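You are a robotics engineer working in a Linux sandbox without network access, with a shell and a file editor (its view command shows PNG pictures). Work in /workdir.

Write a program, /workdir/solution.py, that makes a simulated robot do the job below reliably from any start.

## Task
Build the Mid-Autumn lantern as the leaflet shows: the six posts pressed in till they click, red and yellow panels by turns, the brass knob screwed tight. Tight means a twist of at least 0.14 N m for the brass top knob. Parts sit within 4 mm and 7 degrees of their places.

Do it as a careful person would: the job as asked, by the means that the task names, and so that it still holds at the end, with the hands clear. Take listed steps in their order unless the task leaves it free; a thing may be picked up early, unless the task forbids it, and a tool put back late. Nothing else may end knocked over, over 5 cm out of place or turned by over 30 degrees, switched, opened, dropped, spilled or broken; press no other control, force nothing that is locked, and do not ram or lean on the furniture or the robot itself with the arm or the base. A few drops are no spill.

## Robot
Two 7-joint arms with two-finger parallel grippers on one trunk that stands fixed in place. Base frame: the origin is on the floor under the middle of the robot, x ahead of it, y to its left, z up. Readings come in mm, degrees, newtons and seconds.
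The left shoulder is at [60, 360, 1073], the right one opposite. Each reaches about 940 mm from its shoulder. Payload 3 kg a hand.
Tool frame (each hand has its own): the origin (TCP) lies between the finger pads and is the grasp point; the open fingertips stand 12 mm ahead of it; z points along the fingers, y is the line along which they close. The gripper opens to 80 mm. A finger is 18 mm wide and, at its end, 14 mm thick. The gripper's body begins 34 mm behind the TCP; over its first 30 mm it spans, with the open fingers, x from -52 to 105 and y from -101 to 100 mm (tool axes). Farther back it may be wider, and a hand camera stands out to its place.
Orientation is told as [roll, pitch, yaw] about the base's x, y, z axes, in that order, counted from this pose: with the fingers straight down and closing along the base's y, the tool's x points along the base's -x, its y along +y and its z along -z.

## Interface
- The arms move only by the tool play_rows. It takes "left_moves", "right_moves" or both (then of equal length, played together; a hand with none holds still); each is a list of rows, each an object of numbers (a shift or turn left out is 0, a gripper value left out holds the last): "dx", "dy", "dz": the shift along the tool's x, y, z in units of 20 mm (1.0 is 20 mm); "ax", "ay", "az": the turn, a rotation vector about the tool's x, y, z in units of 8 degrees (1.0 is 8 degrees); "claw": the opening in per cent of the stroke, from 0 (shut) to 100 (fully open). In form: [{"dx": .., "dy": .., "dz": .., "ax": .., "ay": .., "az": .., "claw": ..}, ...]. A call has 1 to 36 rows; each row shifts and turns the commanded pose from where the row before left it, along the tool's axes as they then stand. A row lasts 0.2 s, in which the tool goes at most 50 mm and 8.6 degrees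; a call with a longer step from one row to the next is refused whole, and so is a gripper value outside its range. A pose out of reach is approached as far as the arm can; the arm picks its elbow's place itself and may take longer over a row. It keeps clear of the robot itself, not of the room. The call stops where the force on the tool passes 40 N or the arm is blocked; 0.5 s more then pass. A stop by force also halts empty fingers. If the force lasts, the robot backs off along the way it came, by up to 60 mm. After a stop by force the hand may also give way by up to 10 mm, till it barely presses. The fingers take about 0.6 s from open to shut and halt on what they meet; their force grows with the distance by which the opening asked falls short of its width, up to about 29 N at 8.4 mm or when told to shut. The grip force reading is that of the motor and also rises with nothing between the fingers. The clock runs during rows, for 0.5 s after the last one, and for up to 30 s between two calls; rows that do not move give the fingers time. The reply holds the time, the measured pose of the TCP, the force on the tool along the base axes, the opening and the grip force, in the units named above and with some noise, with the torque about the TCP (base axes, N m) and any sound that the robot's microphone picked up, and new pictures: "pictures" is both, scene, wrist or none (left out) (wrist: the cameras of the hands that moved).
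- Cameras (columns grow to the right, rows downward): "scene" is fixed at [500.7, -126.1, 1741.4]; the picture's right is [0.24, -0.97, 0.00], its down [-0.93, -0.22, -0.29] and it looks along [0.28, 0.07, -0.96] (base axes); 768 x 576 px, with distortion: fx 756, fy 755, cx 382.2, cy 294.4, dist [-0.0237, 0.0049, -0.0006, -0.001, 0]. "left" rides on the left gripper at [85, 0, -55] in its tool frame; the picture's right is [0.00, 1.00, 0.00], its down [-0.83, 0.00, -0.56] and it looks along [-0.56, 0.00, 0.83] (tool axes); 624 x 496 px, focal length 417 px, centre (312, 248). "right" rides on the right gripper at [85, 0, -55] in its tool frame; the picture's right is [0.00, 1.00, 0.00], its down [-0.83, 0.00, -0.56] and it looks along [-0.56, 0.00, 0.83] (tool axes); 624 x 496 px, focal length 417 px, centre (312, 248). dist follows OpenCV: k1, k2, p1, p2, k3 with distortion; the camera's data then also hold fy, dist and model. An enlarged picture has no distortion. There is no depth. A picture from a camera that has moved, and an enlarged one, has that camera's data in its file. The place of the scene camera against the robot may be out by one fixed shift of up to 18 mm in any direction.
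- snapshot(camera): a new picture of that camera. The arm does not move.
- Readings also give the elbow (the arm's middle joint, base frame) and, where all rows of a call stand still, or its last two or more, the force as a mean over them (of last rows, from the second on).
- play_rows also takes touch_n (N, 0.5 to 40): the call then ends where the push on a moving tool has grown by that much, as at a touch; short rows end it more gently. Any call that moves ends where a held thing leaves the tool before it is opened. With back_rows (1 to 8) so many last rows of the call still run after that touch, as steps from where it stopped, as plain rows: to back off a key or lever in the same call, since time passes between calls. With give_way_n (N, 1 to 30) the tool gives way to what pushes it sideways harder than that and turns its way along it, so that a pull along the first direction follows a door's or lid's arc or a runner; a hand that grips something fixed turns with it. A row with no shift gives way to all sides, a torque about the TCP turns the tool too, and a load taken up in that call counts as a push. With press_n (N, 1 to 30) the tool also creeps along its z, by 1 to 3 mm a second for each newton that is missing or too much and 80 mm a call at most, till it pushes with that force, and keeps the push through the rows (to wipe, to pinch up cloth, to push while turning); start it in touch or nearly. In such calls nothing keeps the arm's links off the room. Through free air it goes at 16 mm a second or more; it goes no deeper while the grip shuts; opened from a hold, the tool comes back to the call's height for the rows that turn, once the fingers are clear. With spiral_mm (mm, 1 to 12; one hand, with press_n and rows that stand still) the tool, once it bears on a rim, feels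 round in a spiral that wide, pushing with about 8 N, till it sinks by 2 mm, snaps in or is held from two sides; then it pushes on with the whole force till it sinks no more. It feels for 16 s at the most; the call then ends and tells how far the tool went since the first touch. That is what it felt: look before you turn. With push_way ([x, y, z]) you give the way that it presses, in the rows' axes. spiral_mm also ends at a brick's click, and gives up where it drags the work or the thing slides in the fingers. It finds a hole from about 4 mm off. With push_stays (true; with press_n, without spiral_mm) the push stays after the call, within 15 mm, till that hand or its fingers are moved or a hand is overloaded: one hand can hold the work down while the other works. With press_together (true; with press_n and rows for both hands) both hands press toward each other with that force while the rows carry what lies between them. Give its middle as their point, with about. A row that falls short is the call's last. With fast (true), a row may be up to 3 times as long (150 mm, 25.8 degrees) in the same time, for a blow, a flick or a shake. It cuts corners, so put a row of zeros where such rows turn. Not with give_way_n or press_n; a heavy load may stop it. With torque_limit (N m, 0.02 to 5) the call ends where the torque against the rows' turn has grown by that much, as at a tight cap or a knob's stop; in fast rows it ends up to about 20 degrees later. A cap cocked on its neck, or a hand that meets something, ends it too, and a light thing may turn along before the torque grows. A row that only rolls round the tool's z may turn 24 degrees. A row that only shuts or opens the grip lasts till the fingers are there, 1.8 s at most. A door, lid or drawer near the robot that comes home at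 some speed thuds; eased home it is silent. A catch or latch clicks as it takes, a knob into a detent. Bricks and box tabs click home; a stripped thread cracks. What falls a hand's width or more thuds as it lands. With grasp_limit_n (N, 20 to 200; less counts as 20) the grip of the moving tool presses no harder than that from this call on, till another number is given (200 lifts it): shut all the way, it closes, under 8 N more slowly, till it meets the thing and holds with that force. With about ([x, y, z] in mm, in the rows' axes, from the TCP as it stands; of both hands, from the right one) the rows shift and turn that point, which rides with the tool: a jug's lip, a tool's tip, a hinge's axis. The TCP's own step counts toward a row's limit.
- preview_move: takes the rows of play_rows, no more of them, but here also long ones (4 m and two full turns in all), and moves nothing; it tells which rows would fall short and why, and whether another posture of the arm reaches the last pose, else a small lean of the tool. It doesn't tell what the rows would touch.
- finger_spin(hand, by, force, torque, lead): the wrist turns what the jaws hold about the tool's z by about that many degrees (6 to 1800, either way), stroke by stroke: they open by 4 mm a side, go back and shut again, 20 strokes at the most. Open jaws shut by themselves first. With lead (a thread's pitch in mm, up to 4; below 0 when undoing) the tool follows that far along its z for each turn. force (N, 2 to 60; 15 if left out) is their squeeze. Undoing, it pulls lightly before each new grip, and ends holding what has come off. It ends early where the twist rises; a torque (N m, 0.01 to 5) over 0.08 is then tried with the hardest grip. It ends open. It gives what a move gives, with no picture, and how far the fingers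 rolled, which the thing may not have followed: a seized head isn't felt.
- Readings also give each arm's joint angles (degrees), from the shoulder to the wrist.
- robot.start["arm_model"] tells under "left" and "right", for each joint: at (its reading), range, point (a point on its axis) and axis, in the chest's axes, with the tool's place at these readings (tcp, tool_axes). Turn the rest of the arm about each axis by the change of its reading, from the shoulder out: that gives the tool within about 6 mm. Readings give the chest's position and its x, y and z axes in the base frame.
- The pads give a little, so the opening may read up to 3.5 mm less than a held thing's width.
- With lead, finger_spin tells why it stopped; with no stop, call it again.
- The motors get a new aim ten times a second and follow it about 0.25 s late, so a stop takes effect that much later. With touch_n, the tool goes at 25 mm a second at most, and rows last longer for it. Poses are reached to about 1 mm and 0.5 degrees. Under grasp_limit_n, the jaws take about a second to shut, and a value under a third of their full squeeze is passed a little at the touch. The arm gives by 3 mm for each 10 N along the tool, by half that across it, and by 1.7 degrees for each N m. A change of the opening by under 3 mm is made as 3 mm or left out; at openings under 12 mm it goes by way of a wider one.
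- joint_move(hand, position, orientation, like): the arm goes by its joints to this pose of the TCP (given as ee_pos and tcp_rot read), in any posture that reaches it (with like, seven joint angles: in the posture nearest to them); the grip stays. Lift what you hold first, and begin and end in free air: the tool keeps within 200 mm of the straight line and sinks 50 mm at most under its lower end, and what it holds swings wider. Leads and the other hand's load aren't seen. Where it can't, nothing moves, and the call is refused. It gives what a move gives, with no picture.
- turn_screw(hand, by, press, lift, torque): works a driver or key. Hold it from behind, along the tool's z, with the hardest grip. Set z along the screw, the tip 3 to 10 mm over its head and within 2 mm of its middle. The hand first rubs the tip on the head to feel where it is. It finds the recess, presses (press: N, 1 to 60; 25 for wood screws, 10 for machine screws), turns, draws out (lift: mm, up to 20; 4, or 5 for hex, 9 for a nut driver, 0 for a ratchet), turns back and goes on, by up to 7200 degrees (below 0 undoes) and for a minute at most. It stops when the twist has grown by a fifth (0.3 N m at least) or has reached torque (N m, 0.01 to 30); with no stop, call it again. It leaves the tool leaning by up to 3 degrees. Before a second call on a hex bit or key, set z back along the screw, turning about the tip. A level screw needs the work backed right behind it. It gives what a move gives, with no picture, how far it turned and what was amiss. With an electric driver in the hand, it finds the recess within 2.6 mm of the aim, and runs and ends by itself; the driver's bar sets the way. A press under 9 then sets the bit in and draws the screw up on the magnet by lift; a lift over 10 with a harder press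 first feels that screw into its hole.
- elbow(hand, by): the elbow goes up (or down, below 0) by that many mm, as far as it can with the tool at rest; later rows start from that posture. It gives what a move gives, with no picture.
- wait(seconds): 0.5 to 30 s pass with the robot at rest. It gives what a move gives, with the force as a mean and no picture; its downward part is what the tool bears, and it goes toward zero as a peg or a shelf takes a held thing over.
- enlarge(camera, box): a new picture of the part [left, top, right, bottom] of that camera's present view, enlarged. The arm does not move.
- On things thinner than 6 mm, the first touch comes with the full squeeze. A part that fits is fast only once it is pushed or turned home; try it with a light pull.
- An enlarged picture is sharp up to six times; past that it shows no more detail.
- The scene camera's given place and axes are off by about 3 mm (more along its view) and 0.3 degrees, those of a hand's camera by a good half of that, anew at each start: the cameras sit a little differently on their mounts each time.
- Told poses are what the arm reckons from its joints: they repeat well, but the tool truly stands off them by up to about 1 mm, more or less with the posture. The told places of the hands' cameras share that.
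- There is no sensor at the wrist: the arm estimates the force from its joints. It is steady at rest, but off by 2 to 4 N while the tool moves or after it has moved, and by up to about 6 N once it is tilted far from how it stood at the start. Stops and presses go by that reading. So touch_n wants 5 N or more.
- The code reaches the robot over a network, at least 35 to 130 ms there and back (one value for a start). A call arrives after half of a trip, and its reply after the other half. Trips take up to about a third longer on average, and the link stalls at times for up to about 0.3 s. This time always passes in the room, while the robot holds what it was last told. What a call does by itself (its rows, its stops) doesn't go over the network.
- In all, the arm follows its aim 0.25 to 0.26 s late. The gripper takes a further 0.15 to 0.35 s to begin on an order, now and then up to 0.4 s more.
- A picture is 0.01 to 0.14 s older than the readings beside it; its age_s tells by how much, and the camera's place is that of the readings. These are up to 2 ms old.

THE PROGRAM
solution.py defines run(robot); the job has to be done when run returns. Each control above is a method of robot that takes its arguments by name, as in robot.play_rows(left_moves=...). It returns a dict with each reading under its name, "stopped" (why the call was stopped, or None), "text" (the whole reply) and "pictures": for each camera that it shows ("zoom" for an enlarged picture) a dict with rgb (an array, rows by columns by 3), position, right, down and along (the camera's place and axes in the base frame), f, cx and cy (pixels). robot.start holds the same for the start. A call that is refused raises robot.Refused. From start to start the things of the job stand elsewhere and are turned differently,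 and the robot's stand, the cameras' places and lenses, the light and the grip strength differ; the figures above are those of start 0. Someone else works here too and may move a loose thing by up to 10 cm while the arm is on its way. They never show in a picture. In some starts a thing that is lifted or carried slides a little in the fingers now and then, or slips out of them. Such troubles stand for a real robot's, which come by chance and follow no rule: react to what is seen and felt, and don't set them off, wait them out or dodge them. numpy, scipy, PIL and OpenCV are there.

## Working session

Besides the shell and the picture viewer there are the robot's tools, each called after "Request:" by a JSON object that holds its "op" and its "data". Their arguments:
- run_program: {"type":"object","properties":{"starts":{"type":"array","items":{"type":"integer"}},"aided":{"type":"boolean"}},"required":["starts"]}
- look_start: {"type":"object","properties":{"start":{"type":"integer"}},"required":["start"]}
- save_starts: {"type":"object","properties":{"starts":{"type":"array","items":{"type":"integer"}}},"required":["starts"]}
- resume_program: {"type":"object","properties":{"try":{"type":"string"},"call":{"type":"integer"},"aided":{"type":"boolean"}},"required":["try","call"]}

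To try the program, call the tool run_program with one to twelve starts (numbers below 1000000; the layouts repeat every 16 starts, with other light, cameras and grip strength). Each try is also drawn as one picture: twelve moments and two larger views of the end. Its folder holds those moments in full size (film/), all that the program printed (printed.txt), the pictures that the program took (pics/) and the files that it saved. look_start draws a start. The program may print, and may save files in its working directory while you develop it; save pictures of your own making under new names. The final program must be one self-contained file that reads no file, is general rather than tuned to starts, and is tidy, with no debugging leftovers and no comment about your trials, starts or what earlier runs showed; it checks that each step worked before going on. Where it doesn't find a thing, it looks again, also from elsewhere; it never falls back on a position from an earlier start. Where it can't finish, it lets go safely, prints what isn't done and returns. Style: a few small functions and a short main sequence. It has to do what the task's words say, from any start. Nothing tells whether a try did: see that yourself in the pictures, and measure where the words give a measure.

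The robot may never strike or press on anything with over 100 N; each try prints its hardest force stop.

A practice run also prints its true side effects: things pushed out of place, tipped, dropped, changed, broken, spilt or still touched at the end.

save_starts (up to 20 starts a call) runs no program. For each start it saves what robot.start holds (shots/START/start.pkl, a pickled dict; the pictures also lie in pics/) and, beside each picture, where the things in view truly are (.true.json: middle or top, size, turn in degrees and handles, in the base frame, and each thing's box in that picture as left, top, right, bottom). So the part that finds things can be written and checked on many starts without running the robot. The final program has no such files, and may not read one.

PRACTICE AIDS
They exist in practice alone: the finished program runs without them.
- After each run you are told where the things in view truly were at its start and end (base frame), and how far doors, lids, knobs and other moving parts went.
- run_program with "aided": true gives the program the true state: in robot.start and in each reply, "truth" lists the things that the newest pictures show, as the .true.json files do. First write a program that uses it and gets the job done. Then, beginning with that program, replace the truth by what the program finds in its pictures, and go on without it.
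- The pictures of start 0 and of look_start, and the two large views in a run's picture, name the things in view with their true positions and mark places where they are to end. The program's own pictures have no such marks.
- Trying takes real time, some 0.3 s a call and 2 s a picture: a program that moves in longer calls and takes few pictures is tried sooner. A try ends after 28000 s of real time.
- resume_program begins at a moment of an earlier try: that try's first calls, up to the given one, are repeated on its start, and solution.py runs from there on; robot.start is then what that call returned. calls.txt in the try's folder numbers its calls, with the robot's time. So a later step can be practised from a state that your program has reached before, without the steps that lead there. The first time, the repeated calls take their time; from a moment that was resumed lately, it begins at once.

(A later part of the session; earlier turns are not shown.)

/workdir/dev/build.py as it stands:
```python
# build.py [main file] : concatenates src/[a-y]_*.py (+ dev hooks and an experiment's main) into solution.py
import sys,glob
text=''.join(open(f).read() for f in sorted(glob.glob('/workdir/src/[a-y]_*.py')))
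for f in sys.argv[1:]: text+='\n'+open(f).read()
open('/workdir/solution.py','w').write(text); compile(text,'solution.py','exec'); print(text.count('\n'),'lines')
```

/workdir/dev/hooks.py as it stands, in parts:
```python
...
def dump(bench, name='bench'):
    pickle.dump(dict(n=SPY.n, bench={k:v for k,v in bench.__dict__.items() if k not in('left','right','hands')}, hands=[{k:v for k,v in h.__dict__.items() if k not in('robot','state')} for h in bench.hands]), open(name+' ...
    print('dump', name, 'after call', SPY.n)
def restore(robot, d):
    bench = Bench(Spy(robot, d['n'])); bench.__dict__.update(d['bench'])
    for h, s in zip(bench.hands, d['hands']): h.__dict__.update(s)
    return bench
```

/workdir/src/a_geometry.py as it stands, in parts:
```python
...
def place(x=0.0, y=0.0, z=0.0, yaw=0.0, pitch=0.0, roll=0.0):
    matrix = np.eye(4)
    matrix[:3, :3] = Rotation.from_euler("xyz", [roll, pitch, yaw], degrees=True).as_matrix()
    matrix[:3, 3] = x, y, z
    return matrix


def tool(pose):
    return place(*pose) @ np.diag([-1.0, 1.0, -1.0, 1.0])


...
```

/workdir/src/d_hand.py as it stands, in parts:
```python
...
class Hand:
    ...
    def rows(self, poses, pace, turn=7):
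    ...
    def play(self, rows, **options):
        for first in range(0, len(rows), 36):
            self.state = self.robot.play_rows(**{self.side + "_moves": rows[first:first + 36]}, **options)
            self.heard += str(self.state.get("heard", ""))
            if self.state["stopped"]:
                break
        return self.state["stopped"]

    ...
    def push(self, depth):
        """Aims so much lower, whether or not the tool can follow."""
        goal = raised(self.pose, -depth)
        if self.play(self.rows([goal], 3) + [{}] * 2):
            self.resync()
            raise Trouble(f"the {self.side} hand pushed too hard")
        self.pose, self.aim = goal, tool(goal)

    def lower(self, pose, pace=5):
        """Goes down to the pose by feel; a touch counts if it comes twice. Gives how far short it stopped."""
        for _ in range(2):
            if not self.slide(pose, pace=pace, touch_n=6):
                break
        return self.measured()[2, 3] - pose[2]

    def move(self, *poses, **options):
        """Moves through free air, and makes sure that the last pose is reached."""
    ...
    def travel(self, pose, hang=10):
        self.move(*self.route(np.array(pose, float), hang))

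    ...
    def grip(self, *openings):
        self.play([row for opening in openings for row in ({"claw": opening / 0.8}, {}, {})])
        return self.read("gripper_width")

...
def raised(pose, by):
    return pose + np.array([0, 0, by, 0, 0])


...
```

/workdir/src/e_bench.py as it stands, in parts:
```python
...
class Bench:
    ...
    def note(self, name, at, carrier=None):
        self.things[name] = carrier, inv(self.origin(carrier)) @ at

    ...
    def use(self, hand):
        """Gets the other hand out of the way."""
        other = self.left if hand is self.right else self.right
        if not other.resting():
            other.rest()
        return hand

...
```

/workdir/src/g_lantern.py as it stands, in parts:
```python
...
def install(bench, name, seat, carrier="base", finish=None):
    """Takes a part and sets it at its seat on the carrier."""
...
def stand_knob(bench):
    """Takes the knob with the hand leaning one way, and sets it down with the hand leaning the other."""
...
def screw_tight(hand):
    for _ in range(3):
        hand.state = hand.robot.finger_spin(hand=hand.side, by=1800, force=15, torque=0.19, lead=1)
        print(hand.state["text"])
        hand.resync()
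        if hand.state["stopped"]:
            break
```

```bash
cd /workdir && cat > dev/x5.py <<'E'
def run(robot):
    bench=restore(robot,pickle.load(open('/workdir/runs/020_start0/b8.pkl','rb')))
    bench.things['roof']='base',place(z=151)
    bench.note('lying knob',place(676,-94,720))
    h=bench.use(bench.right); p=np.array([680,-95,720+22+12,98,0.])
    h.travel(raised(p,30)); h.grip(0); print(h.lower(raised(p,-3),3)); h.push(1.5)
    h.play(h.rows([h.pose+(45,0,0,0,0)],3)); h.pose=h.pose+(45,0,0,0,0); h.aim=tool(h.pose); h.move(raised(h.pose,200)); h.grip(80)
    bench.note('lying knob',place(700,-94,720))
    try:
        stand_knob(bench)
        dump(bench,'b9')
        def fin(hand):
            dump(bench,'b10'); screw_tight(hand)
        install(bench,'knob',place(z=42),'roof',fin)
    except Trouble as t: print('TROUBLE',t)
E
python dev/build.py dev/hooks.py dev/x5.py
```

```text
942 lines
```

Request:
{"op": "resume_program", "data": {"try": "020_start0", "call": 551}}

```text
start 0: the program ran to its end; ended at 921 s after 11 calls; force stops 0; side effects: none; picture: runs/022_start0/film.png
truly, at the start (base frame, mm): lantern base middle [824.0, -41.0, 822.0], turned -94.0 degrees; red silk panel middle [626.0, -97.0, 790.0], turned 9.0 degrees; yellow silk panel middle [644.0, -207.0, 790.0], turned 9.0 degrees; red silk panel middle [632.0, -132.0, 790.0], turned 9.0 degrees; shadow drum middle [664.0, 267.0, 759.0], turned 13.0 degrees; yellow silk panel middle [650.0, -244.0, 790.0], turned 9.0 degrees; red silk panel middle [638.0, -169.0, 790.0], turned 9.0 degrees; yellow silk panel middle [657.0, -284.0, 790.0], turned 9.0 degrees; green lantern roof middle [805.0, 195.0, 741.0], turned -90.0 degrees; electric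 candle middle [674.0, 192.0, 762.0], turned 8.0 degrees; six-sided top frame middle [655.0, 75.0, 727.0], turned -90.0 degrees; bamboo post middle [755.0, -202.0, 797.0], turned 3.0 degrees; bamboo post middle [757.0, -244.0, 797.0], turned 3.0 degrees; bamboo post middle [759.0, -286.0, 797.0], turned 3.0 degrees; bamboo post middle [761.0, -328.0, 797.0], turned 3.0 degrees; bamboo post middle [763.0, -370.0, 797.0], turned 3.0 degrees
truly, at the end (base frame, mm): lantern base middle [611.0, 43.0, 822.0], turned -95.0 degrees; red silk panel middle [634.0, -7.0, 794.0], turned 25.0 degrees; yellow silk panel middle [666.0, 39.0, 794.0], turned 85.0 degrees; green lantern roof middle [611.0, 43.0, 892.0], turned -79.0 degrees; six-sided top frame middle [611.0, 43.0, 864.0], turned -35.0 degrees; bamboo post middle [672.0, 72.0, 802.0], turned 10.0 degrees; bamboo post middle [549.0, 14.0, 802.0], turned -20.0 degrees; bamboo post middle [605.0, -24.0, 802.0], turned -19.0 degrees; bamboo post middle [666.0, 4.0, 803.0], turned 20.0 degrees; brass top knob middle [693.0, -99.0, 731.0], turned -177.0 degrees; panel rack middle [641.0, -189.0, 736.0], turned -81.0 degrees; post rack middle [759.0, -307.0, 734.0], turned -87.0 degrees; lantern leaflet middle [1014.0, -120.0, 853.0], turned -90.0 degrees; black lead middle [632.0, 512.0, 723.0]; black plug middle [721.0, 466.0, 726.0], turned -90.0 degrees
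2.3999999999999773
knob [691.9 -93.4] -89.40000000000005 1.0
TROUBLE there is no way to carry it
```

```bash
cd /workdir && ls -la . src dev runs && wc -l src/*.py
```

```text
.:
total 88
drwxr-xr-x  9 agent agent  4096 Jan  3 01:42 .
drwxr-xr-x 22 root  root   4096 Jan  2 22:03 ..
drwxr-xr-x  2 agent agent  4096 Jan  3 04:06 dev
drwxr-xr-x  2 agent agent  4096 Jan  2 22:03 pics
drwxr-xr-x 30 agent agent  4096 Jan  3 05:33 runs
drwxr-xr-x 18 agent agent  4096 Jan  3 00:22 shots
-rw-r--r--  1 agent agent 45161 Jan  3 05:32 solution.py
drwxr-xr-x  2 agent agent  4096 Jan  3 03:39 src
drwxr-xr-x  3 agent agent  4096 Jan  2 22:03 start0
drwxr-xr-x  2 agent agent  4096 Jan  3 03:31 tmp

dev:
total 88
drwxr-xr-x 2 agent agent 4096 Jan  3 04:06 .
drwxr-xr-x 9 agent agent 4096 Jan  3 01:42 ..
-rw-r--r-- 1 agent agent  371 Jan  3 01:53 build.py
-rw-r--r-- 1 agent agent  717 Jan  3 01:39 data.py
-rw-r--r-- 1 agent agent 1862 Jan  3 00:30 e1.py
-rw-r--r-- 1 agent agent 1119 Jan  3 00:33 e2.py
-rw-r--r-- 1 agent agent 2137 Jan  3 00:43 e3.py
-rw-r--r-- 1 agent agent 3469 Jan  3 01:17 e4.py
-rw-r--r-- 1 agent agent  433 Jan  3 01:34 e5.py
-rw-r--r-- 1 agent agent 2785 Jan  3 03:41 hooks.py
-rw-r--r-- 1 agent agent 2940 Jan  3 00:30 lib0.py
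-rw-r--r-- 1 agent agent 1569 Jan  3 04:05 load.py
-rw-r--r-- 1 agent agent 3840 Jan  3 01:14 meas.py
-rw-r--r-- 1 agent agent  553 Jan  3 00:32 mont.py
-rw-r--r-- 1 agent agent  338 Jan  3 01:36 showsurv.py
-rw-r--r-- 1 agent agent  464 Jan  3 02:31 views.py
-rw-r--r-- 1 agent agent  142 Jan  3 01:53 x1.py
-rw-r--r-- 1 agent agent 1343 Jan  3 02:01 x2.py
-rw-r--r-- 1 agent agent 1993 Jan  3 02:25 x3.py
-rw-r--r-- 1 agent agent 1419 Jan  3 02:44 x4.py
-rw-r--r-- 1 agent agent  752 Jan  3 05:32 x5.py
-rw-r--r-- 1 agent agent  443 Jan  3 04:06 x6.py

runs:
total 120
drwxr-xr-x 30 agent agent 4096 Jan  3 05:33 .
drwxr-xr-x  9 agent agent 4096 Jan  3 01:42 ..
drwxr-xr-x  4 agent agent 4096 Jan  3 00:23 002_start0
drwxr-xr-x  4 agent agent 4096 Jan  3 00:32 003_start0
drwxr-xr-x  4 agent agent 4096 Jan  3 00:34 004_start0
drwxr-xr-x  4 agent agent 4096 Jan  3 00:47 005_start0
drwxr-xr-x  4 agent agent 4096 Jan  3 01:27 006_start0
drwxr-xr-x  4 agent agent 4096 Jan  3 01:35 007_start0
drwxr-xr-x  4 agent agent 4096 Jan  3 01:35 007_start1
drwxr-xr-x  4 agent agent 4096 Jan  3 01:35 007_start2
drwxr-xr-x  4 agent agent 4096 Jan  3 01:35 007_start3
drwxr-xr-x  4 agent agent 4096 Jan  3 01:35 007_start4
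drwxr-xr-x  4 agent agent 4096 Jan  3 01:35 007_start5
drwxr-xr-x  4 agent agent 4096 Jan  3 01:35 007_start6
drwxr-xr-x  4 agent agent 4096 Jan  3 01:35 007_start7
drwxr-xr-x  4 agent agent 4096 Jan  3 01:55 008_start0
drwxr-xr-x  4 agent agent 4096 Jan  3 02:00 009_start0
drwxr-xr-x  4 agent agent 4096 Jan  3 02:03 010_start0
drwxr-xr-x  4 agent agent 4096 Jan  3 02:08 011_start0
drwxr-xr-x  4 agent agent 4096 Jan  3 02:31 012_start0
drwxr-xr-x  4 agent agent 4096 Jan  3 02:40 013_start0
drwxr-xr-x  4 agent agent 4096 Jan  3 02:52 014_start0
drwxr-xr-x  4 agent agent 4096 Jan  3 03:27 015_start0
drwxr-xr-x  4 agent agent 4096 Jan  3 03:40 016_start0
drwxr-xr-x  4 agent agent 4096 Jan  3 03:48 017_start0
drwxr-xr-x  4 agent agent 4096 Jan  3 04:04 018_start0
drwxr-xr-x  4 agent agent 4096 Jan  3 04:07 019_start0
drwxr-xr-x  4 agent agent 4096 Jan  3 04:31 020_start0
drwxr-xr-x  4 agent agent 4096 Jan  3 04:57 021_start0
drwxr-xr-x  4 agent agent 4096 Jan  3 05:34 022_start0

src:
total 64
drwxr-xr-x 2 agent agent 4096 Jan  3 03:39 .
drwxr-xr-x 9 agent agent 4096 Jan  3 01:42 ..
-rw-r--r-- 1 agent agent 1763 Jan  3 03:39 a_geometry.py
-rw-r--r-- 1 agent agent 9061 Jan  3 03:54 b_vision.py
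-rw-r--r-- 1 agent agent 6238 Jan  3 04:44 c_parts.py
-rw-r--r-- 1 agent agent 8025 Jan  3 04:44 d_hand.py
-rw-r--r-- 1 agent agent 5603 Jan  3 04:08 e_bench.py
-rw-r--r-- 1 agent agent 5877 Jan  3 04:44 f_carry.py
-rw-r--r-- 1 agent agent 5055 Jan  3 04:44 g_lantern.py
   64 src/a_geometry.py
  178 src/b_vision.py
  106 src/c_parts.py
  179 src/d_hand.py
  118 src/e_bench.py
  122 src/f_carry.py
  117 src/g_lantern.py
  884 total
```

```bash
cd /workdir && cat src/a_geometry.py src/b_vision.py src/c_parts.py
```

```text
"""Builds the Mid-Autumn lantern: candle, drum, posts, panels, frame, roof, knob.

Lengths are in mm and angles in degrees. The place of a thing is a 4x4 matrix whose origin
is the middle of its foot. A pose of a hand is (x, y, z, yaw, pitch).
"""
import itertools
from collections import namedtuple

import cv2
import numpy as np
from numpy.linalg import inv, norm
from scipy.optimize import least_squares
from scipy.spatial import KDTree
from scipy.spatial.transform import Rotation

TABLE, TABLE_EDGE = 720.0, 540.0  # height of its top, and x of its front
SIXTHS = range(0, 360, 60)


class Trouble(Exception):
    """A step did not work."""


# ---------------------------------------------------------------- geometry

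def place(x=0.0, y=0.0, z=0.0, yaw=0.0, pitch=0.0, roll=0.0):
    matrix = np.eye(4)
    matrix[:3, :3] = Rotation.from_euler("xyz", [roll, pitch, yaw], degrees=True).as_matrix()
    matrix[:3, 3] = x, y, z
    return matrix


def tool(pose):
    return place(*pose) @ np.diag([-1.0, 1.0, -1.0, 1.0])


def apply(matrix, points):
    return np.asarray(points, float) @ matrix[:3, :3].T + matrix[:3, 3]


def heading(vector):
    return np.degrees(np.arctan2(vector[1], vector[0]))


def wrap(angle, period=360):
    return (angle + period / 2) % period - period / 2


def polar(radius, angle, z=0.0):
    angle = np.radians(angle)
    return np.stack(np.broadcast_arrays(radius * np.cos(angle), radius * np.sin(angle), z), -1)


def ring(radius, z, count=12, start=0):
    return polar(radius, start + np.arange(count) * 360 / count, z)


def grid(xs, ys, zs):
    return np.array(list(itertools.product(*map(np.atleast_1d, (xs, ys, zs)))), float)


def unit(vectors):
    return vectors / (norm(vectors, axis=-1, keepdims=True) + 1e-9)


# ---------------------------------------------------------------- pictures

class View:
    """A picture, with the means to tell where a point shows in it and what colour is there."""

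    def __init__(self, picture, white, mount):
        self.told_eye = np.array(picture["position"], float)
        self.told_axes = np.array([picture["right"], picture["down"], picture["along"]], float)
        self.f, self.centre = picture["f"], np.array([picture["cx"], picture["cy"]]) - 0.5
        self.rgb = cv2.GaussianBlur((picture["rgb"] + np.float32(8)) / np.float32(white), (0, 0), 0.9)
        self.size = np.array(self.rgb.shape[1::-1])
        self.correct(mount)
        r, g, b = np.log(self.rgb).transpose(2, 0, 1)
        above = lambda value, limit, blur: np.clip((value - limit) / blur + 0.5, 0, 1)
        self.colours = {
            "red": above(r - g + 0.9 * np.minimum(b - g, 0), 0.13, 0.08),
            "green": above(g - r, 0.13, 0.1),
            "gold": above(g - b, 0.25, 0.12) * above(r - g, 0.05, 0.08),
            "white": above(g, 0.08, 0.1) * above(r - g, 0.045, 0.04) * above(b - g, -0.25, 0.1),
        }
        self.colours["bare"] = above(-np.hypot(r - g, b - g), -0.13, 0.06) * (1 - self.colours["white"])

    def correct(self, mount):
        self.eye = self.told_eye + mount[:3] @ self.told_axes
        self.axes = Rotation.from_rotvec(mount[3:], degrees=True).as_matrix() @ self.told_axes

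    def pixels(self, points):
        local = (points - self.eye) @ self.axes.T
        return self.centre + self.f * local[..., :2] / np.maximum(local[..., 2:], 1)

    def shows(self, pixels):
        """Whether the pixels lie in the picture and above the hand's own fingers."""
        inside = ((pixels >= 1) & (pixels <= self.size - 2)).all(-1)
        across, down = np.moveaxis((pixels - self.centre) / self.f, -1, 0)
        return inside & ((down < 0.27) | (abs(across) < 0.36))

    def colour(self, name, points):
        """How much each point has the named colour; NaN where it is out of sight."""
        pixels = self.pixels(points)
        u, v = np.moveaxis(np.clip(pixels + 0.5, 0, self.size - 1).astype(int), -1, 0)
        return np.where(self.shows(pixels), self.colours[name][v, u], np.nan)


def table_colour(picture):
    pixels = picture["rgb"][100:350].reshape(-1, 3) + 8.0
    white = np.median(pixels, 0)
    for limit in (0.2, 0.1, 0.07):
        white = np.median(pixels[np.ptp(np.log(pixels / white), axis=1) < limit], 0)
    return white


def likeness(views, marks, spots):
    """For each spot (x, y, yaw): how well the marks (colour, weight, points) match, up to 1."""
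    cos, sin = np.cos(np.radians(spots[:, 2:])), np.sin(np.radians(spots[:, 2:]))
    score = 0
    for colour, weight, (x, y, z) in [(c, w, p.T) for c, w, p in marks]:
        points = np.stack(np.broadcast_arrays(
            spots[:, :1] + cos * x - sin * y, spots[:, 1:2] + sin * x + cos * y, TABLE + z), -1)
        found = np.hstack([view.colour(colour, points) for view in views])
        match = np.nansum(found if weight > 0 else 1 - found, 1)
        score += abs(weight) * match / np.maximum(np.isfinite(found).sum(1), 0.9 * len(x))
    return score / sum(abs(weight) for _, weight, _ in marks)


def search(views, marks, period, area):
    """The place on the table where the marks match best, and how well they do."""
    spots = grid(np.arange(*area[0], 5), np.arange(*area[1], 5), 0)
    seed = likeness(views, marks[:1], spots)
    spots = spots[seed > 0.7 * seed.max()]
    spots = (spots[:, None] + grid(0, 0, np.arange(0, period, 6))).reshape(-1, 3)
    for step in (2.5, 1.2, 0.6, 0):
        scores = np.hstack([likeness(views, marks, spots[i:i + 4000]) for i in range(0, len(spots), 4000)])
        best = spots[np.argsort(-scores)[:30]]
        around = (-step, 0, step)
        spots = (best[:, None] + grid(around, around, around if period > 6 else 0)).reshape(-1, 3)
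    return place(*best[0, :2], TABLE, best[0, 2]), scores.max()


# An edge is a row of: point (3), direction (3), radius, tone (3), facing (3).
# Seen from the camera the thing lies to the left of the direction and is stronger in the tone.
# With a radius the point lies on an axis, and the edge is the outline of a rod round it.
# An edge with a facing shows only from that side.

def edges(points, directions, tone, radius=0.0, facing=(0, 0, 0)):
    rows = np.zeros((len(points), 13))
    rows[:, :3], rows[:, 3:6], rows[:, 6], rows[:, 7:10], rows[:, 10:] = points, directions, radius, tone, facing
    return rows


def circle(radius, z, tone, count=32, middle=(0, 0, 0), side=0):
    """A rim seen from above; with side 1 only its near half, with -1 only its far half."""
    facing = side * ring(1, 0, count)
    return edges(ring(radius, z, count) + middle, ring(1, 0, count, 90), tone, facing=facing)


def line(start, end, tone, count=12, radius=0.0):
    return edges(np.linspace(start, end, count), unit(np.subtract(end, start)), tone, radius)


def rod(radius, low, high, tone, count=12):
    ends = (0, 0, low), (0, 0, high)
    return np.vstack([line(*ends, tone, count, radius), line(*ends[::-1], tone, count, radius)])


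def outline(view, model, at):
    """The pixels of a model's edges, the way out of the thing there, and pixels per mm."""
    points, along = apply(at, model[:, :3]), model[:, 3:6] @ at[:3, :3].T
    sight = points - view.eye
    points = points + model[:, 6:7] * unit(np.cross(sight, along))
    pixels = view.pixels(points)
    tangent = unit(view.pixels(points + 0.01 * along) - pixels)
    shown = view.shows(pixels) & ((unit(sight) * (model[:, 10:] @ at[:3, :3].T)).sum(1) <= 0)
    return pixels, tangent[:, ::-1] * (-1, 1), shown * view.f / np.maximum(sight @ view.axes[2], 1)


def tones(view, pixels, weights):
    u, v = np.moveaxis(pixels, -1, 0).astype("f4")
    return (cv2.remap(view.rgb, u, v, cv2.INTER_LINEAR, borderMode=cv2.BORDER_REPLICATE) * weights).sum(2)


def trace(view, model, at, window):
    """Looks for each edge within the window (mm). Gives pixel, normal, mm per pixel (0: not seen) and if in view."""
    pixels, normals, scale = outline(view, model, at)
    reach = np.maximum(window * scale, 2)[:, None]
    stride = np.ceil(reach / 9)
    steps = np.arange(-11, 12) * stride
    profile = tones(view, pixels[:, None] + normals[:, None] * steps[..., None], model[:, None, 7:10])
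    drop, steps = profile[:, :-2] - profile[:, 2:], steps[:, 1:-1]
    peak = np.argmax(np.where(abs(steps) <= reach, drop * np.exp(-0.5 * (steps / reach) ** 2), -9), 1)
    a, b, c = (drop[np.arange(len(peak)), peak + i] for i in (-1, 0, 1))
    offset = stride[:, 0] * (peak - 10 + np.clip(0.5 * (a - c) / (a - 2 * b + c - 1e-9), -0.5, 0.5))
    seen = (b > 0.9 * np.maximum(a, c)) & (b > 0.035) & (scale > 0)
    return pixels + normals * offset[:, None], normals, seen / np.maximum(scale, 1e-9), scale > 0


def shifted(view, model, at, reach):
    """The place within reach (mm) along the thing's x and y where its edges show best."""
    pixels, normals, scale = outline(view, model, at)
    slopes = [outline(view, model, at @ place(*step))[0] - pixels for step in ((1, 0), (0, 1))]
    shifts = grid(np.arange(-reach, reach, 0.35), np.arange(-reach, reach, 0.35), 0)
    pixels = pixels + np.tensordot(shifts[:, :2], slopes, 1)
    span = normals * np.maximum(0.3 * scale, 1.5)[:, None]
    drop = tones(view, pixels - span, model[:, 7:10]) - tones(view, pixels + span, model[:, 7:10])
    return at @ place(*shifts[np.argmax((np.clip(drop, -0.03, 0.12) * (scale > 0)).sum(1))])


def fit(views, model, at, play, window=4.0, mount=None):
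    """Fits a model's edges to the pictures.

    play tells how far the thing may be from its given place: along and about its own x, y, z.
    With mount, the camera's mounting is fitted too. Gives the place and the share of edges that agree.
    """
    play = np.r_[play, np.zeros(6) if mount is None else (2, 2, 2, 0.5, 0.5, 0.5)]
    free = play > 0

    def unpack(x):
        full = np.zeros(12)
        full[free] = x * play[free]
        if mount is not None:
            mount[:] = full[6:]
            for view in views:
                view.correct(mount)
        return at @ place(*full[:3], *full[5:2:-1])

    def gaps(x):
        now = unpack(x)
        return np.concatenate([((outline(view, model, now)[0] - found) * normals).sum(1) * scale
                               for view, (found, normals, scale, _) in zip(views, traces)])

    x = np.zeros(free.sum())
    for width in window * np.array([1, 0.7, 0.45, 0.25, 0.15]) + 0.2:
        traces = [trace(view, model, unpack(x), width) for view in views]
        soft = lambda gap: width / 4 * np.sign(gap) * np.sqrt(np.log1p((4 * gap / width) ** 2))
        x = least_squares(lambda x: np.r_[soft(gaps(x)), 0.15 * x], x, diff_step=1e-4, x_scale=1 / play[free]).x
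    seen, shown = (np.concatenate([t[i] for t in traces]) for i in (2, 3))
    agree = (seen > 0) & (abs(gaps(x)) < 0.25 + 0.5 * seen)
    return unpack(x), agree.sum() / max(shown.sum(), 0.4 * len(shown))

# ---------------------------------------------------------------- what the parts look like

POST_SEATS = np.arange(-2.5, 3) * 42
PANEL_SEATS = np.arange(-2.5, 3) * 38

# name: (period of its yaw, [(colour, weight, points)]); a weight below 0 means "not this colour".
# The first mark holds at any yaw.
MARKS = {
    "base": (60, [("red", 1, np.vstack([ring(20, 17, 3), ring(42, 17)])),
                  ("gold", 1, np.vstack([ring(8, 0, 6) + c for c in ring(68, 29, 6)])),
                  ("red", -1, np.vstack([ring(100, 8, 6), ring(86, 8, 6, 30)]))]),
    "frame": (60, [("red", 0.3, ring(8, 14, 6)),
                   ("red", 2, np.vstack([ring(r, 7, 6) for r in (25, 45, 60)] + [ring(59, 7, 6, 30)])),
                   ("bare", 1, np.vstack([ring(38, 4, 6, 30), ring(76, 4, 6, 30)]))]),
    "roof": (1, [("green", 2, np.vstack([ring(73, 5, 17), ring(50, 16, 17)])),
                 ("gold", 0.5, ring(8, 42, 6)), ("green", -1, ring(86, 3, 17))]),
    "drum": (1, [("gold", 1, np.vstack([ring(13, 67, 7), ring(23, 67, 11)])),
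                 ("gold", -1, ring(33, 67)), ("bare", -0.5, ring(18, 5, 6)), ("bare", 0.5, ring(42, 0))]),
    "candle": (1, [("white", 1, np.vstack([ring(6, 84, 6), ring(15, 14, 7)])),
                   ("bare", -1, grid(0, 0, range(10, 80, 10))), ("bare", 1, ring(28, 7))]),
    "knob": (1, [("gold", 1, np.vstack([ring(0, 11, 1), ring(6, 11, 6)])), ("bare", 1, ring(25, 8, 16))]),
    "post rack": (180, [("gold", 0.5, ring(16, 12, 6)),
                        ("gold", 1, grid((0, -17, 17), np.arange(-3, 4) * 40, 12)),
                        ("gold", 2, grid(0, POST_SEATS, (60, 90, 115, 128))),
                        ("gold", -2, grid(0, np.arange(-3, 4) * 42, (100, 125))),
                        ("gold", -1, grid((-30, 30), np.arange(-3, 4) * 45, 6))]),
    "panel rack": (180, [("bare", -0.5, ring(25, 12, 8)),
                         ("gold", 2, grid((-31, 31), np.arange(-3, 4) * 36, 12)),
                         ("bare", -1, grid((-20, 20), PANEL_SEATS, (60, 100))),
                         ("gold", 1, grid((-20, 0, 20), PANEL_SEATS, 121)),
                         ("bare", 1, grid((-41, 41), np.arange(-3, 4) * 36, 6)),
                         ("bare", 1, grid((-25, 0, 25), (-121, 121), 6))]),
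}

LIGHT, DARK = np.array([0.4, 0.4, 0.2]), np.array([-0.4, -0.4, -0.2])
WARM, RED, BRASS = np.array([1.5, 0, -1.5]), np.array([1.5, -1.5, 0]), np.array([0, 1.0, 0])


def turned(model, at):
    rows = model.copy()
    rows[:, :3] = apply(at, model[:, :3])
    rows[:, 3:6], rows[:, 10:] = model[:, 3:6] @ at[:3, :3].T, model[:, 10:] @ at[:3, :3].T
    return rows


def six(model):
    return np.vstack([turned(model, place(yaw=angle)) for angle in SIXTHS])


def joint(x):
    """The dark line across a panel's top bar."""
    return np.vstack([line((x - 0.3, -1.3, 115.5), (x - 0.3, 1.3, 115.5), LIGHT, 6),
                      line((x + 0.3, 1.3, 115.5), (x + 0.3, -1.3, 115.5), LIGHT, 6)])


EDGES = {
    "base": six(circle(9.3, 29, BRASS, 20, (68, 0, 0))),
    "frame": np.vstack([six(np.vstack([circle(4, 8, -RED - LIGHT, 12, (68, 0, 0)),
                                       line((62, 20.5, 8), (48.8, 43.4, 8), RED, 8)])),
                        circle(3.2, 14, DARK, 24)]),
    "held frame": np.vstack([six(np.vstack([line((16, -3.5, 7.5), (45, -3.5, 7.5), RED, 8), line((45, 3.5, 7.5), (16, 3.5, 7.5), RED, 8)])),
                             circle(3.2, 14, DARK, 24)]),
    "roof": np.vstack([circle(79, 3, -RED, 53), circle(3.2, 42, DARK, 20)]),
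    "drum": np.vstack([circle(27, 67, LIGHT, 40), circle(3.05, 79, DARK)]),
    "candle": np.vstack([circle(9, 84, LIGHT), circle(3.05, 84, DARK), circle(19, 14, LIGHT, side=1)]),
    "knob": np.vstack([rod(11, 2, 18, WARM, 8), circle(11, 0.5, WARM, side=1), rod(3.3, 27, 27.2, WARM, 2), rod(1.8, 29.5, 29.7, WARM, 2)]),
    "post": np.vstack([rod(6, 25, 116, WARM, 16), rod(3.4, 122, 126, WARM, 3)] + [
        circle(6, node + edge, LIGHT * edge, 24, side=1) for node in (40, 82) for edge in (-0.8, 0.8)]),
    "panel": np.vstack([line((-22, -2, 115), (22, -2, 115), LIGHT, 8), line((22, 2, 115), (-22, 2, 115), LIGHT, 8),
                        joint(-20), joint(20)]),
    "held panel": np.vstack([line((-23.5, -2, 2), (-23.5, -2, 112), LIGHT, 16), line((-23.5, 2, 112), (-23.5, 2, 2), LIGHT, 16),
                             line((-24, 1.3, 0.5), (-24, -1.3, 0.5), LIGHT, 10), joint(-20)]),
}

# ---------------------------------------------------------------- the room that the parts take

def tube(radius, low, high):
    count = max(4, int(radius * 1.3))
    return np.vstack([ring(radius, z, count) for z in np.linspace(low, high, 2 + int((high - low) / 5))])


def slab(x, y, low, high):
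    spread = lambda a, b: np.linspace(a, b, 2 + int((b - a) / 7))
    return grid(spread(-x, x), spread(-y, y), spread(low, high))


BULK = {
    "base": np.vstack([tube(2.5, 17, 204), tube(77, 5, 29), ring(83, 17, 6), ring(45, 17, 30)]),
    "candle": np.vstack([tube(19, 0, 14), tube(9, 14, 84)]),
    "drum": np.vstack([tube(27, 0, 67), ring(17, 67, 20), tube(8, 67, 79)]),
    "frame": np.vstack([ring(77, 8, 6), tube(11, 14, 14)] + [ring(r, 8, 6) for r in range(16, 75, 5)] + [ring(66, 8, 60)]),
    "roof": np.vstack([ring(r, 3 + (79 - r) * 0.42, int(r * 1.2)) for r in range(79, 15, -7)] + [tube(13, 29, 42)]),
    "knob": np.vstack([tube(11, 0, 19), tube(3, 24, 32)]),
    "post": np.vstack([tube(6, 0, 120), tube(3.4, 123, 126), ring(1.2, 131, 4)]),
    "panel": slab(24, 2, 0, 116),
    "post rack": np.vstack([slab(22, 127, 12, 12), slab(10, 115, 28, 28)]),
    "panel rack": np.vstack([slab(35, 114, 12, 12), slab(28, 105, 32, 32)]),
}
LYING = place(-9.5, 0, 11, pitch=90)  # the knob on its side, seen from the table under its middle
BULK["lying knob"] = apply(LYING, BULK["knob"])
MARKS["lying knob"] = (360, [("bare", -1, ring(5, 11, 6)),
                             ("bare", -1, grid((-8, 0, 8), (-9.5, 9.5), 11)), ("bare", -1, grid((13, 16, 19), 0, 11)),
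                             ("bare", 1, grid((-7, 0, 7), (-13, 13), 11)), ("bare", 1, grid(-12.5, (-8, 0, 8), 11)),
                             ("bare", 1, np.vstack([grid(14, (-9.5, 9.5), 11), grid(19, (-6, 6), 11), grid(25, 0, 11)]))])
```

```bash
cd /workdir && cat src/d_hand.py src/e_bench.py
```

```text
# ---------------------------------------------------------------- the hands

CLEAR = 945.0  # nothing in the workplace is as tall as this


def hand_boxes(opening):
    """The hand as boxes (low corner, high corner) in the tool frame; the finger pads come first."""
    gap = opening / 2
    fingers = [((-9, gap, -7), (9, gap + 14, 12)), ((-10, gap + 1, -20), (10, gap + 20, -7)),
               ((-11, gap + 1, -34), (11, gap + 26, -20))]
    mirrored = [((a[0], -b[1], a[2]), (b[0], -a[1], b[2])) for a, b in fingers]
    return np.array(fingers + mirrored + [
        ((-20, -101, -107), (20, 101, -34)), ((-52, -15, -88), (-20, 15, -45)),
        ((72, -15, -80), (100, 15, -46)), ((20, -15, -92), (90, 15, -70)),
        ((-44, -44, -260), (44, 44, -107))], float)


class Hand:
    def __init__(self, robot, side):
        self.robot, self.side, self.state = robot, side, robot.start
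        self.sign = 1 if side == "left" else -1
        self.shoulder = np.array([60.0, 360.0 * self.sign, 1073.0])
        self.white, self.mount, self.heard = None, np.zeros(6), ""
        self.aim = self.measured()
        self.pose = self.pose_of(self.aim)

    def read(self, name):
        return self.state[f"{self.side}_{name}"]

    def measured(self):
        return tool([*self.read("ee_pos"), *self.read("tcp_rot")[::-1]])

    def mid_yaw(self, point):
        """The yaw at which the last joint is in the middle of its range."""
        return heading(point - self.shoulder) - 45 * self.sign

    def pose_of(self, matrix):
        middle = self.mid_yaw(matrix[:3, 3])
        yaw = middle + wrap(heading(matrix[:3, 1]) - 90 - middle)
        pitch = np.degrees(np.arctan2(-matrix[:3, 2] @ polar(1, yaw), -matrix[2, 2]))
        return np.r_[matrix[:3, 3], yaw, pitch]

    def ease(self, pose):
        """Roughly how far (mm) a pose lies within the arm's reach."""
        wrist = apply(tool(pose), (0, 0, -207)) - self.shoulder
        axis = tool(pose)[:3, 2]
        along = wrist @ axis
        stretch = np.hypot(along, norm(wrist - along * axis) - 88)
        return min(705 - stretch, 3 * (150 + min(abs(pose[4]), 30) * 0.7 - abs(pose[3] - self.mid_yaw(pose[:3]))))

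    def rows(self, poses, pace, turn=7):
        rows, aim, last = [], self.aim, self.pose
        for goal in poses:
            change = np.subtract(goal, last)
            count = np.ceil(max(norm(change[:3]) / pace, norm(change[3:]) / turn))
            for pose in np.linspace(last, goal, int(count) + 1)[1:]:
                step, aim = inv(aim) @ tool(pose), tool(pose)
                values = np.r_[step[:3, 3] / 20, Rotation.from_matrix(step[:3, :3]).as_rotvec(degrees=True) / 8]
                rows.append(dict(zip(("dx", "dy", "dz", "ax", "ay", "az"), values.tolist())))
            last = goal
        return rows

    def reaches(self, pose, hang):
        reply = self.robot.preview_move(**{self.side + "_moves": self.rows(self.route(pose, hang), 150, 30) + [{}]})
        return "fall short" not in reply["text"]

    def play(self, rows, **options):
        for first in range(0, len(rows), 36):
            self.state = self.robot.play_rows(**{self.side + "_moves": rows[first:first + 36]}, **options)
            self.heard += str(self.state.get("heard", ""))
            if self.state["stopped"]:
                break
        return self.state["stopped"]

    def resync(self):
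        self.aim = self.measured()
        self.pose = self.pose_of(self.aim)

    def slide(self, *poses, pace=40, **options):
        """Moves through the poses in straight lines. Gives the reason if it was stopped."""
        start, goal = self.pose, np.array(poses[-1], float)
        stopped = self.play(self.rows(poses, pace) + [{}] * 2, **options)
        if stopped:
            way = goal[:3] - start[:3]
            goal = start + (goal - start) * ((self.measured()[:3, 3] - start[:3]) @ way) / max(way @ way, 1e-6)
        self.pose, self.aim = goal, tool(goal)
        off = inv(self.aim) @ self.measured() - np.eye(4)
        if norm(off[:, 3]) > 2.0 or abs(off[:3, :3]).max() > 0.011:
            self.resync()
        return stopped

    def push(self, depth):
        """Aims so much lower, whether or not the tool can follow."""
        goal = raised(self.pose, -depth)
        if self.play(self.rows([goal], 3) + [{}] * 2):
            self.resync()
            raise Trouble(f"the {self.side} hand pushed too hard")
        self.pose, self.aim = goal, tool(goal)

    def lower(self, pose, pace=5):
        """Goes down to the pose by feel; a touch counts if it comes twice. Gives how far short it stopped."""
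        for _ in range(2):
            if not self.slide(pose, pace=pace, touch_n=6):
                break
        return self.measured()[2, 3] - pose[2]

    def move(self, *poses, **options):
        """Moves through free air, and makes sure that the last pose is reached."""
        for path in (poses, poses[-1:], poses[-1:]):
            stopped = self.slide(*path, **options)
            gap = norm(self.pose - poses[-1])
            if stopped or gap > 10:
                raise Trouble(f"the {self.side} arm did not get there: {stopped or 'out of reach'}")
            if gap == 0:
                break

    def route(self, pose, hang):
        """The way over the top of everything; a long turn is made upright and well within reach."""
        start, end = at_height(self.pose, CLEAR + hang), at_height(pose, CLEAR + hang)
        swing = abs(end[3] - start[3]) > 70 and max(abs(start[4]), abs(end[4])) > 20
        if not swing and min(map(self.ease, np.linspace(start, end, 9))) >= min(self.ease(start), self.ease(end), 10) - 1:
            return start, end, pose
        inner = [np.r_[p[:2] + unit(out) * min(0, 700 - np.hypot(*out)), p[2:4], 0]
                 for p in (start, end) for out in [p[:2] - self.shoulder[:2]]]
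        return start, *inner, end, pose

    def travel(self, pose, hang=10):
        self.move(*self.route(np.array(pose, float), hang))

    def resting(self):
        return self.pose[1] * self.sign > 440 and self.pose[0] < 490

    def rest(self):
        self.travel([480, 450 * self.sign, 1080, 0, 0])

    def fingers(self):
        """Points all over the fingers."""
        boxes = hand_boxes(self.read("gripper_width"))[:6]
        return apply(self.measured(), np.vstack([grid(*np.linspace(low, high, 5).T) for low, high in boxes]))

    def grip(self, *openings):
        self.play([row for opening in openings for row in ({"claw": opening / 0.8}, {}, {})])
        return self.read("gripper_width")

    def snapshot(self):
        picture = self.robot.snapshot(camera=self.side)["pictures"][self.side]
        if self.white is None:
            self.white = table_colour(picture)
        self.lens = picture["f"], np.array([picture["cx"], picture["cy"]]), np.array(picture["rgb"].shape[1::-1])
        return View(picture, self.white, self.mount)

    def close_up(self, points, margin=12):
        """An enlarged picture that holds the points."""
        f, centre, size = self.lens
        local = apply(inv(self.measured() @ CAMERA), points)
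        pixels = centre + f * local[:, :2] / local[:, 2:]
        half = max((np.ptp(pixels, axis=0) / 2 + margin * f / local[:, 2].mean()) / size) * size
        half = np.clip(half, size / 12, size / 2)
        middle = np.clip((pixels.min(0) + pixels.max(0)) / 2, half, size - half)
        box = np.r_[middle - half, middle + half].round().astype(int).tolist()
        return View(self.robot.enlarge(camera=self.side, box=box)["pictures"]["zoom"], self.white, self.mount)


CAMERA = place(85, 0, -55, pitch=-34.2) @ place(yaw=90)


def at_height(pose, least):
    return np.r_[pose[:2], max(pose[2], least), pose[3:]]


def raised(pose, by):
    return pose + np.array([0, 0, by, 0, 0])


def watching(point, distance, yaw, pitch):
    """The pose from which the hand's camera looks straight at a point."""
    return np.r_[point - apply(tool([0, 0, 0, yaw, pitch]) @ CAMERA, (0, 0, distance)), yaw, pitch]


# ---------------------------------------------------------------- the workplace

WHOLE_TABLE = (560, 900), (-540, 500)
ON_TABLE = 5, 5, 0, 0, 0, 3  # how far a thing may be off, along and about its x, y, z
IN_HAND = 3, 1, 1.5, 0.5, 3, 0.5


def kind(name):
    return name.rstrip("0123456789 ")


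class Bench:
    """The hands, and each thing with its place on what carries it: the table, a hand or another thing."""

    def __init__(self, robot):
        self.left, self.right = self.hands = Hand(robot, "left"), Hand(robot, "right")
        self.things, self.fence = {}, np.zeros((0, 3))

    def origin(self, carrier):
        if carrier is None:
            return np.eye(4)
        return getattr(self, carrier).measured() if carrier in ("left", "right") else self.where(carrier)

    def where(self, name):
        carrier, at = self.things[name]
        return self.origin(carrier) @ at

    def note(self, name, at, carrier=None):
        self.things[name] = carrier, inv(self.origin(carrier)) @ at

    def cloud(self, *without):
        """Points all over the things, but for the named ones and what they carry."""
        names = [name for name, (carrier, _) in self.things.items() if name not in without and carrier not in without]
        return np.vstack([self.fence] + [apply(self.where(name), BULK[kind(name)]) for name in names])

    def use(self, hand):
        """Gets the other hand out of the way."""
        other = self.left if hand is self.right else self.right
        if not other.resting():
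            other.rest()
        return hand

    def overview(self, hand, y):
        self.use(hand).travel([600, y, 1085, 0, 10])
        hand.grip(80)
        return hand.snapshot()

    def survey(self):
        return [self.overview(hand, y) for hand, y in
                ((self.right, -330), (self.right, -90), (self.left, 50), (self.left, 290))]


def unhidden(model, at, eye, cloud):
    """The edges that no point of the cloud hides from the eye."""
    sight, cloud = apply(at, model[:, :3]) - eye, cloud - eye
    along = unit(sight) @ cloud.T
    hides = ((cloud ** 2).sum(1) - along ** 2 < 10) & (along < norm(sight, axis=1)[:, None] - 8)
    return model[~hides.any(1)]


def measure(bench, hand, name):
    """Fits a thing in a close-up from where the hand stands. Gives its place and the share that agrees."""
    held = bench.things[name][0] == hand.side
    model = EDGES.get("held " * held + kind(name), EDGES[kind(name)])
    view = hand.close_up(apply(bench.where(name), model[:, :3]), 9 + model[:, 6].max())
    at, others = bench.where(name), [apply(bench.where(other), BULK[kind(other)]) for other in bench.things if other != name]
    model = unhidden(model, at, view.eye, np.vstack(others + [hand.fingers()]))
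    model = model[outline(view, model, at)[2] > 0]
    if len(model) < 15:
        return at, 0.0
    return fit([view], model, shifted(view, model, at, 6 if held else 9), IN_HAND if held else ON_TABLE, 3)


def find_all(bench):
    views = bench.survey()
    for name in ("base", "frame", "roof", "drum", "candle", "post rack", "panel rack"):
        period, marks = MARKS[name]
        at, score = search(views, marks, period, WHOLE_TABLE)
        bench.note(name, at)
        print(name, at[:2, 3], score)
    at, score = max((search([v], MARKS["knob"][1], 1, WHOLE_TABLE) for v in views), key=lambda r: r[1])
    bench.note("lying knob", at)
    faces = [apply(bench.where("panel rack"), grid(range(-14, 15, 4), y, range(100, 118, 4))) for y in PANEL_SEATS]
    redness = [np.nanmean([view.colour("red", face) for view in views]) for face in faces]
    for i, seat in enumerate(np.argsort(redness)[::-1]):  # panels 0 to 2 are the red ones
        bench.things[f"panel {i}"] = "panel rack", place(0, PANEL_SEATS[seat], 12)
        bench.things[f"post {i}"] = "post rack", place(0, POST_SEATS[i], 12)
    cloud, middle = bench.cloud(), bench.where("base")[1, 3]
    back, right, left = cloud[:, 0].max() + 12, min(cloud[:, 1].min() - 30, middle - 430), max(cloud[:, 1].max() + 30, middle + 450)
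    bench.fence = np.vstack([grid(back, np.arange(right, left, 12), np.arange(TABLE, 1000, 12)),
                             grid(np.arange(TABLE_EDGE, back, 12), (right, left), np.arange(TABLE, TABLE + 90, 12))])


def calibrate(bench, hand, name):
    """Finds how the camera sits on the hand, from pictures of a thing taken all round."""
    at, views, mount = bench.where(name), [], np.zeros(6)
    outward = heading(at[:3, 3] - bench.use(hand).shoulder)
    for turn, pitch, distance, aside in ((10, 0, 380, 125), (10, 0, 380, -125), (-160, 30, 360, 125), (-160, 30, 360, -125)):
        yaw = outward + turn * hand.sign
        hand.travel(watching(at[:3, 3] + polar(aside, yaw + 90), distance, yaw, pitch))
        views.append(hand.close_up(apply(at, ring(80, 15))))
    at, _ = fit(views, EDGES[name], at, (9, 9, 0, 0, 0, 4), 7)
    at, agree = fit(views, EDGES[name], at, (3, 3, 0.5, 0, 0, 2), 4, mount)
    print(hand.side, "mount", mount.round(2), agree, at[:3, 3].round(2), heading(at[:, 0]))
    hand.mount = mount
    bench.note(name, at)


def find_knob(bench, hand):
    """Looks straight down on the lying knob to see which way it points."""
    at = bench.where("lying knob")
    bench.use(hand).travel(watching(at[:3, 3], 340, heading(at[:3, 3] - hand.shoulder) + 180 * -hand.sign, 34))
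    view = hand.close_up(apply(at, ring(40, 11)))
    at, score = search([view], MARKS["lying knob"][1], 360, [(c - 25, c + 25) for c in at[:2, 3]])
    print("knob", at[:2, 3], heading(at[:, 0]), score)
    bench.note("lying knob", at)
```

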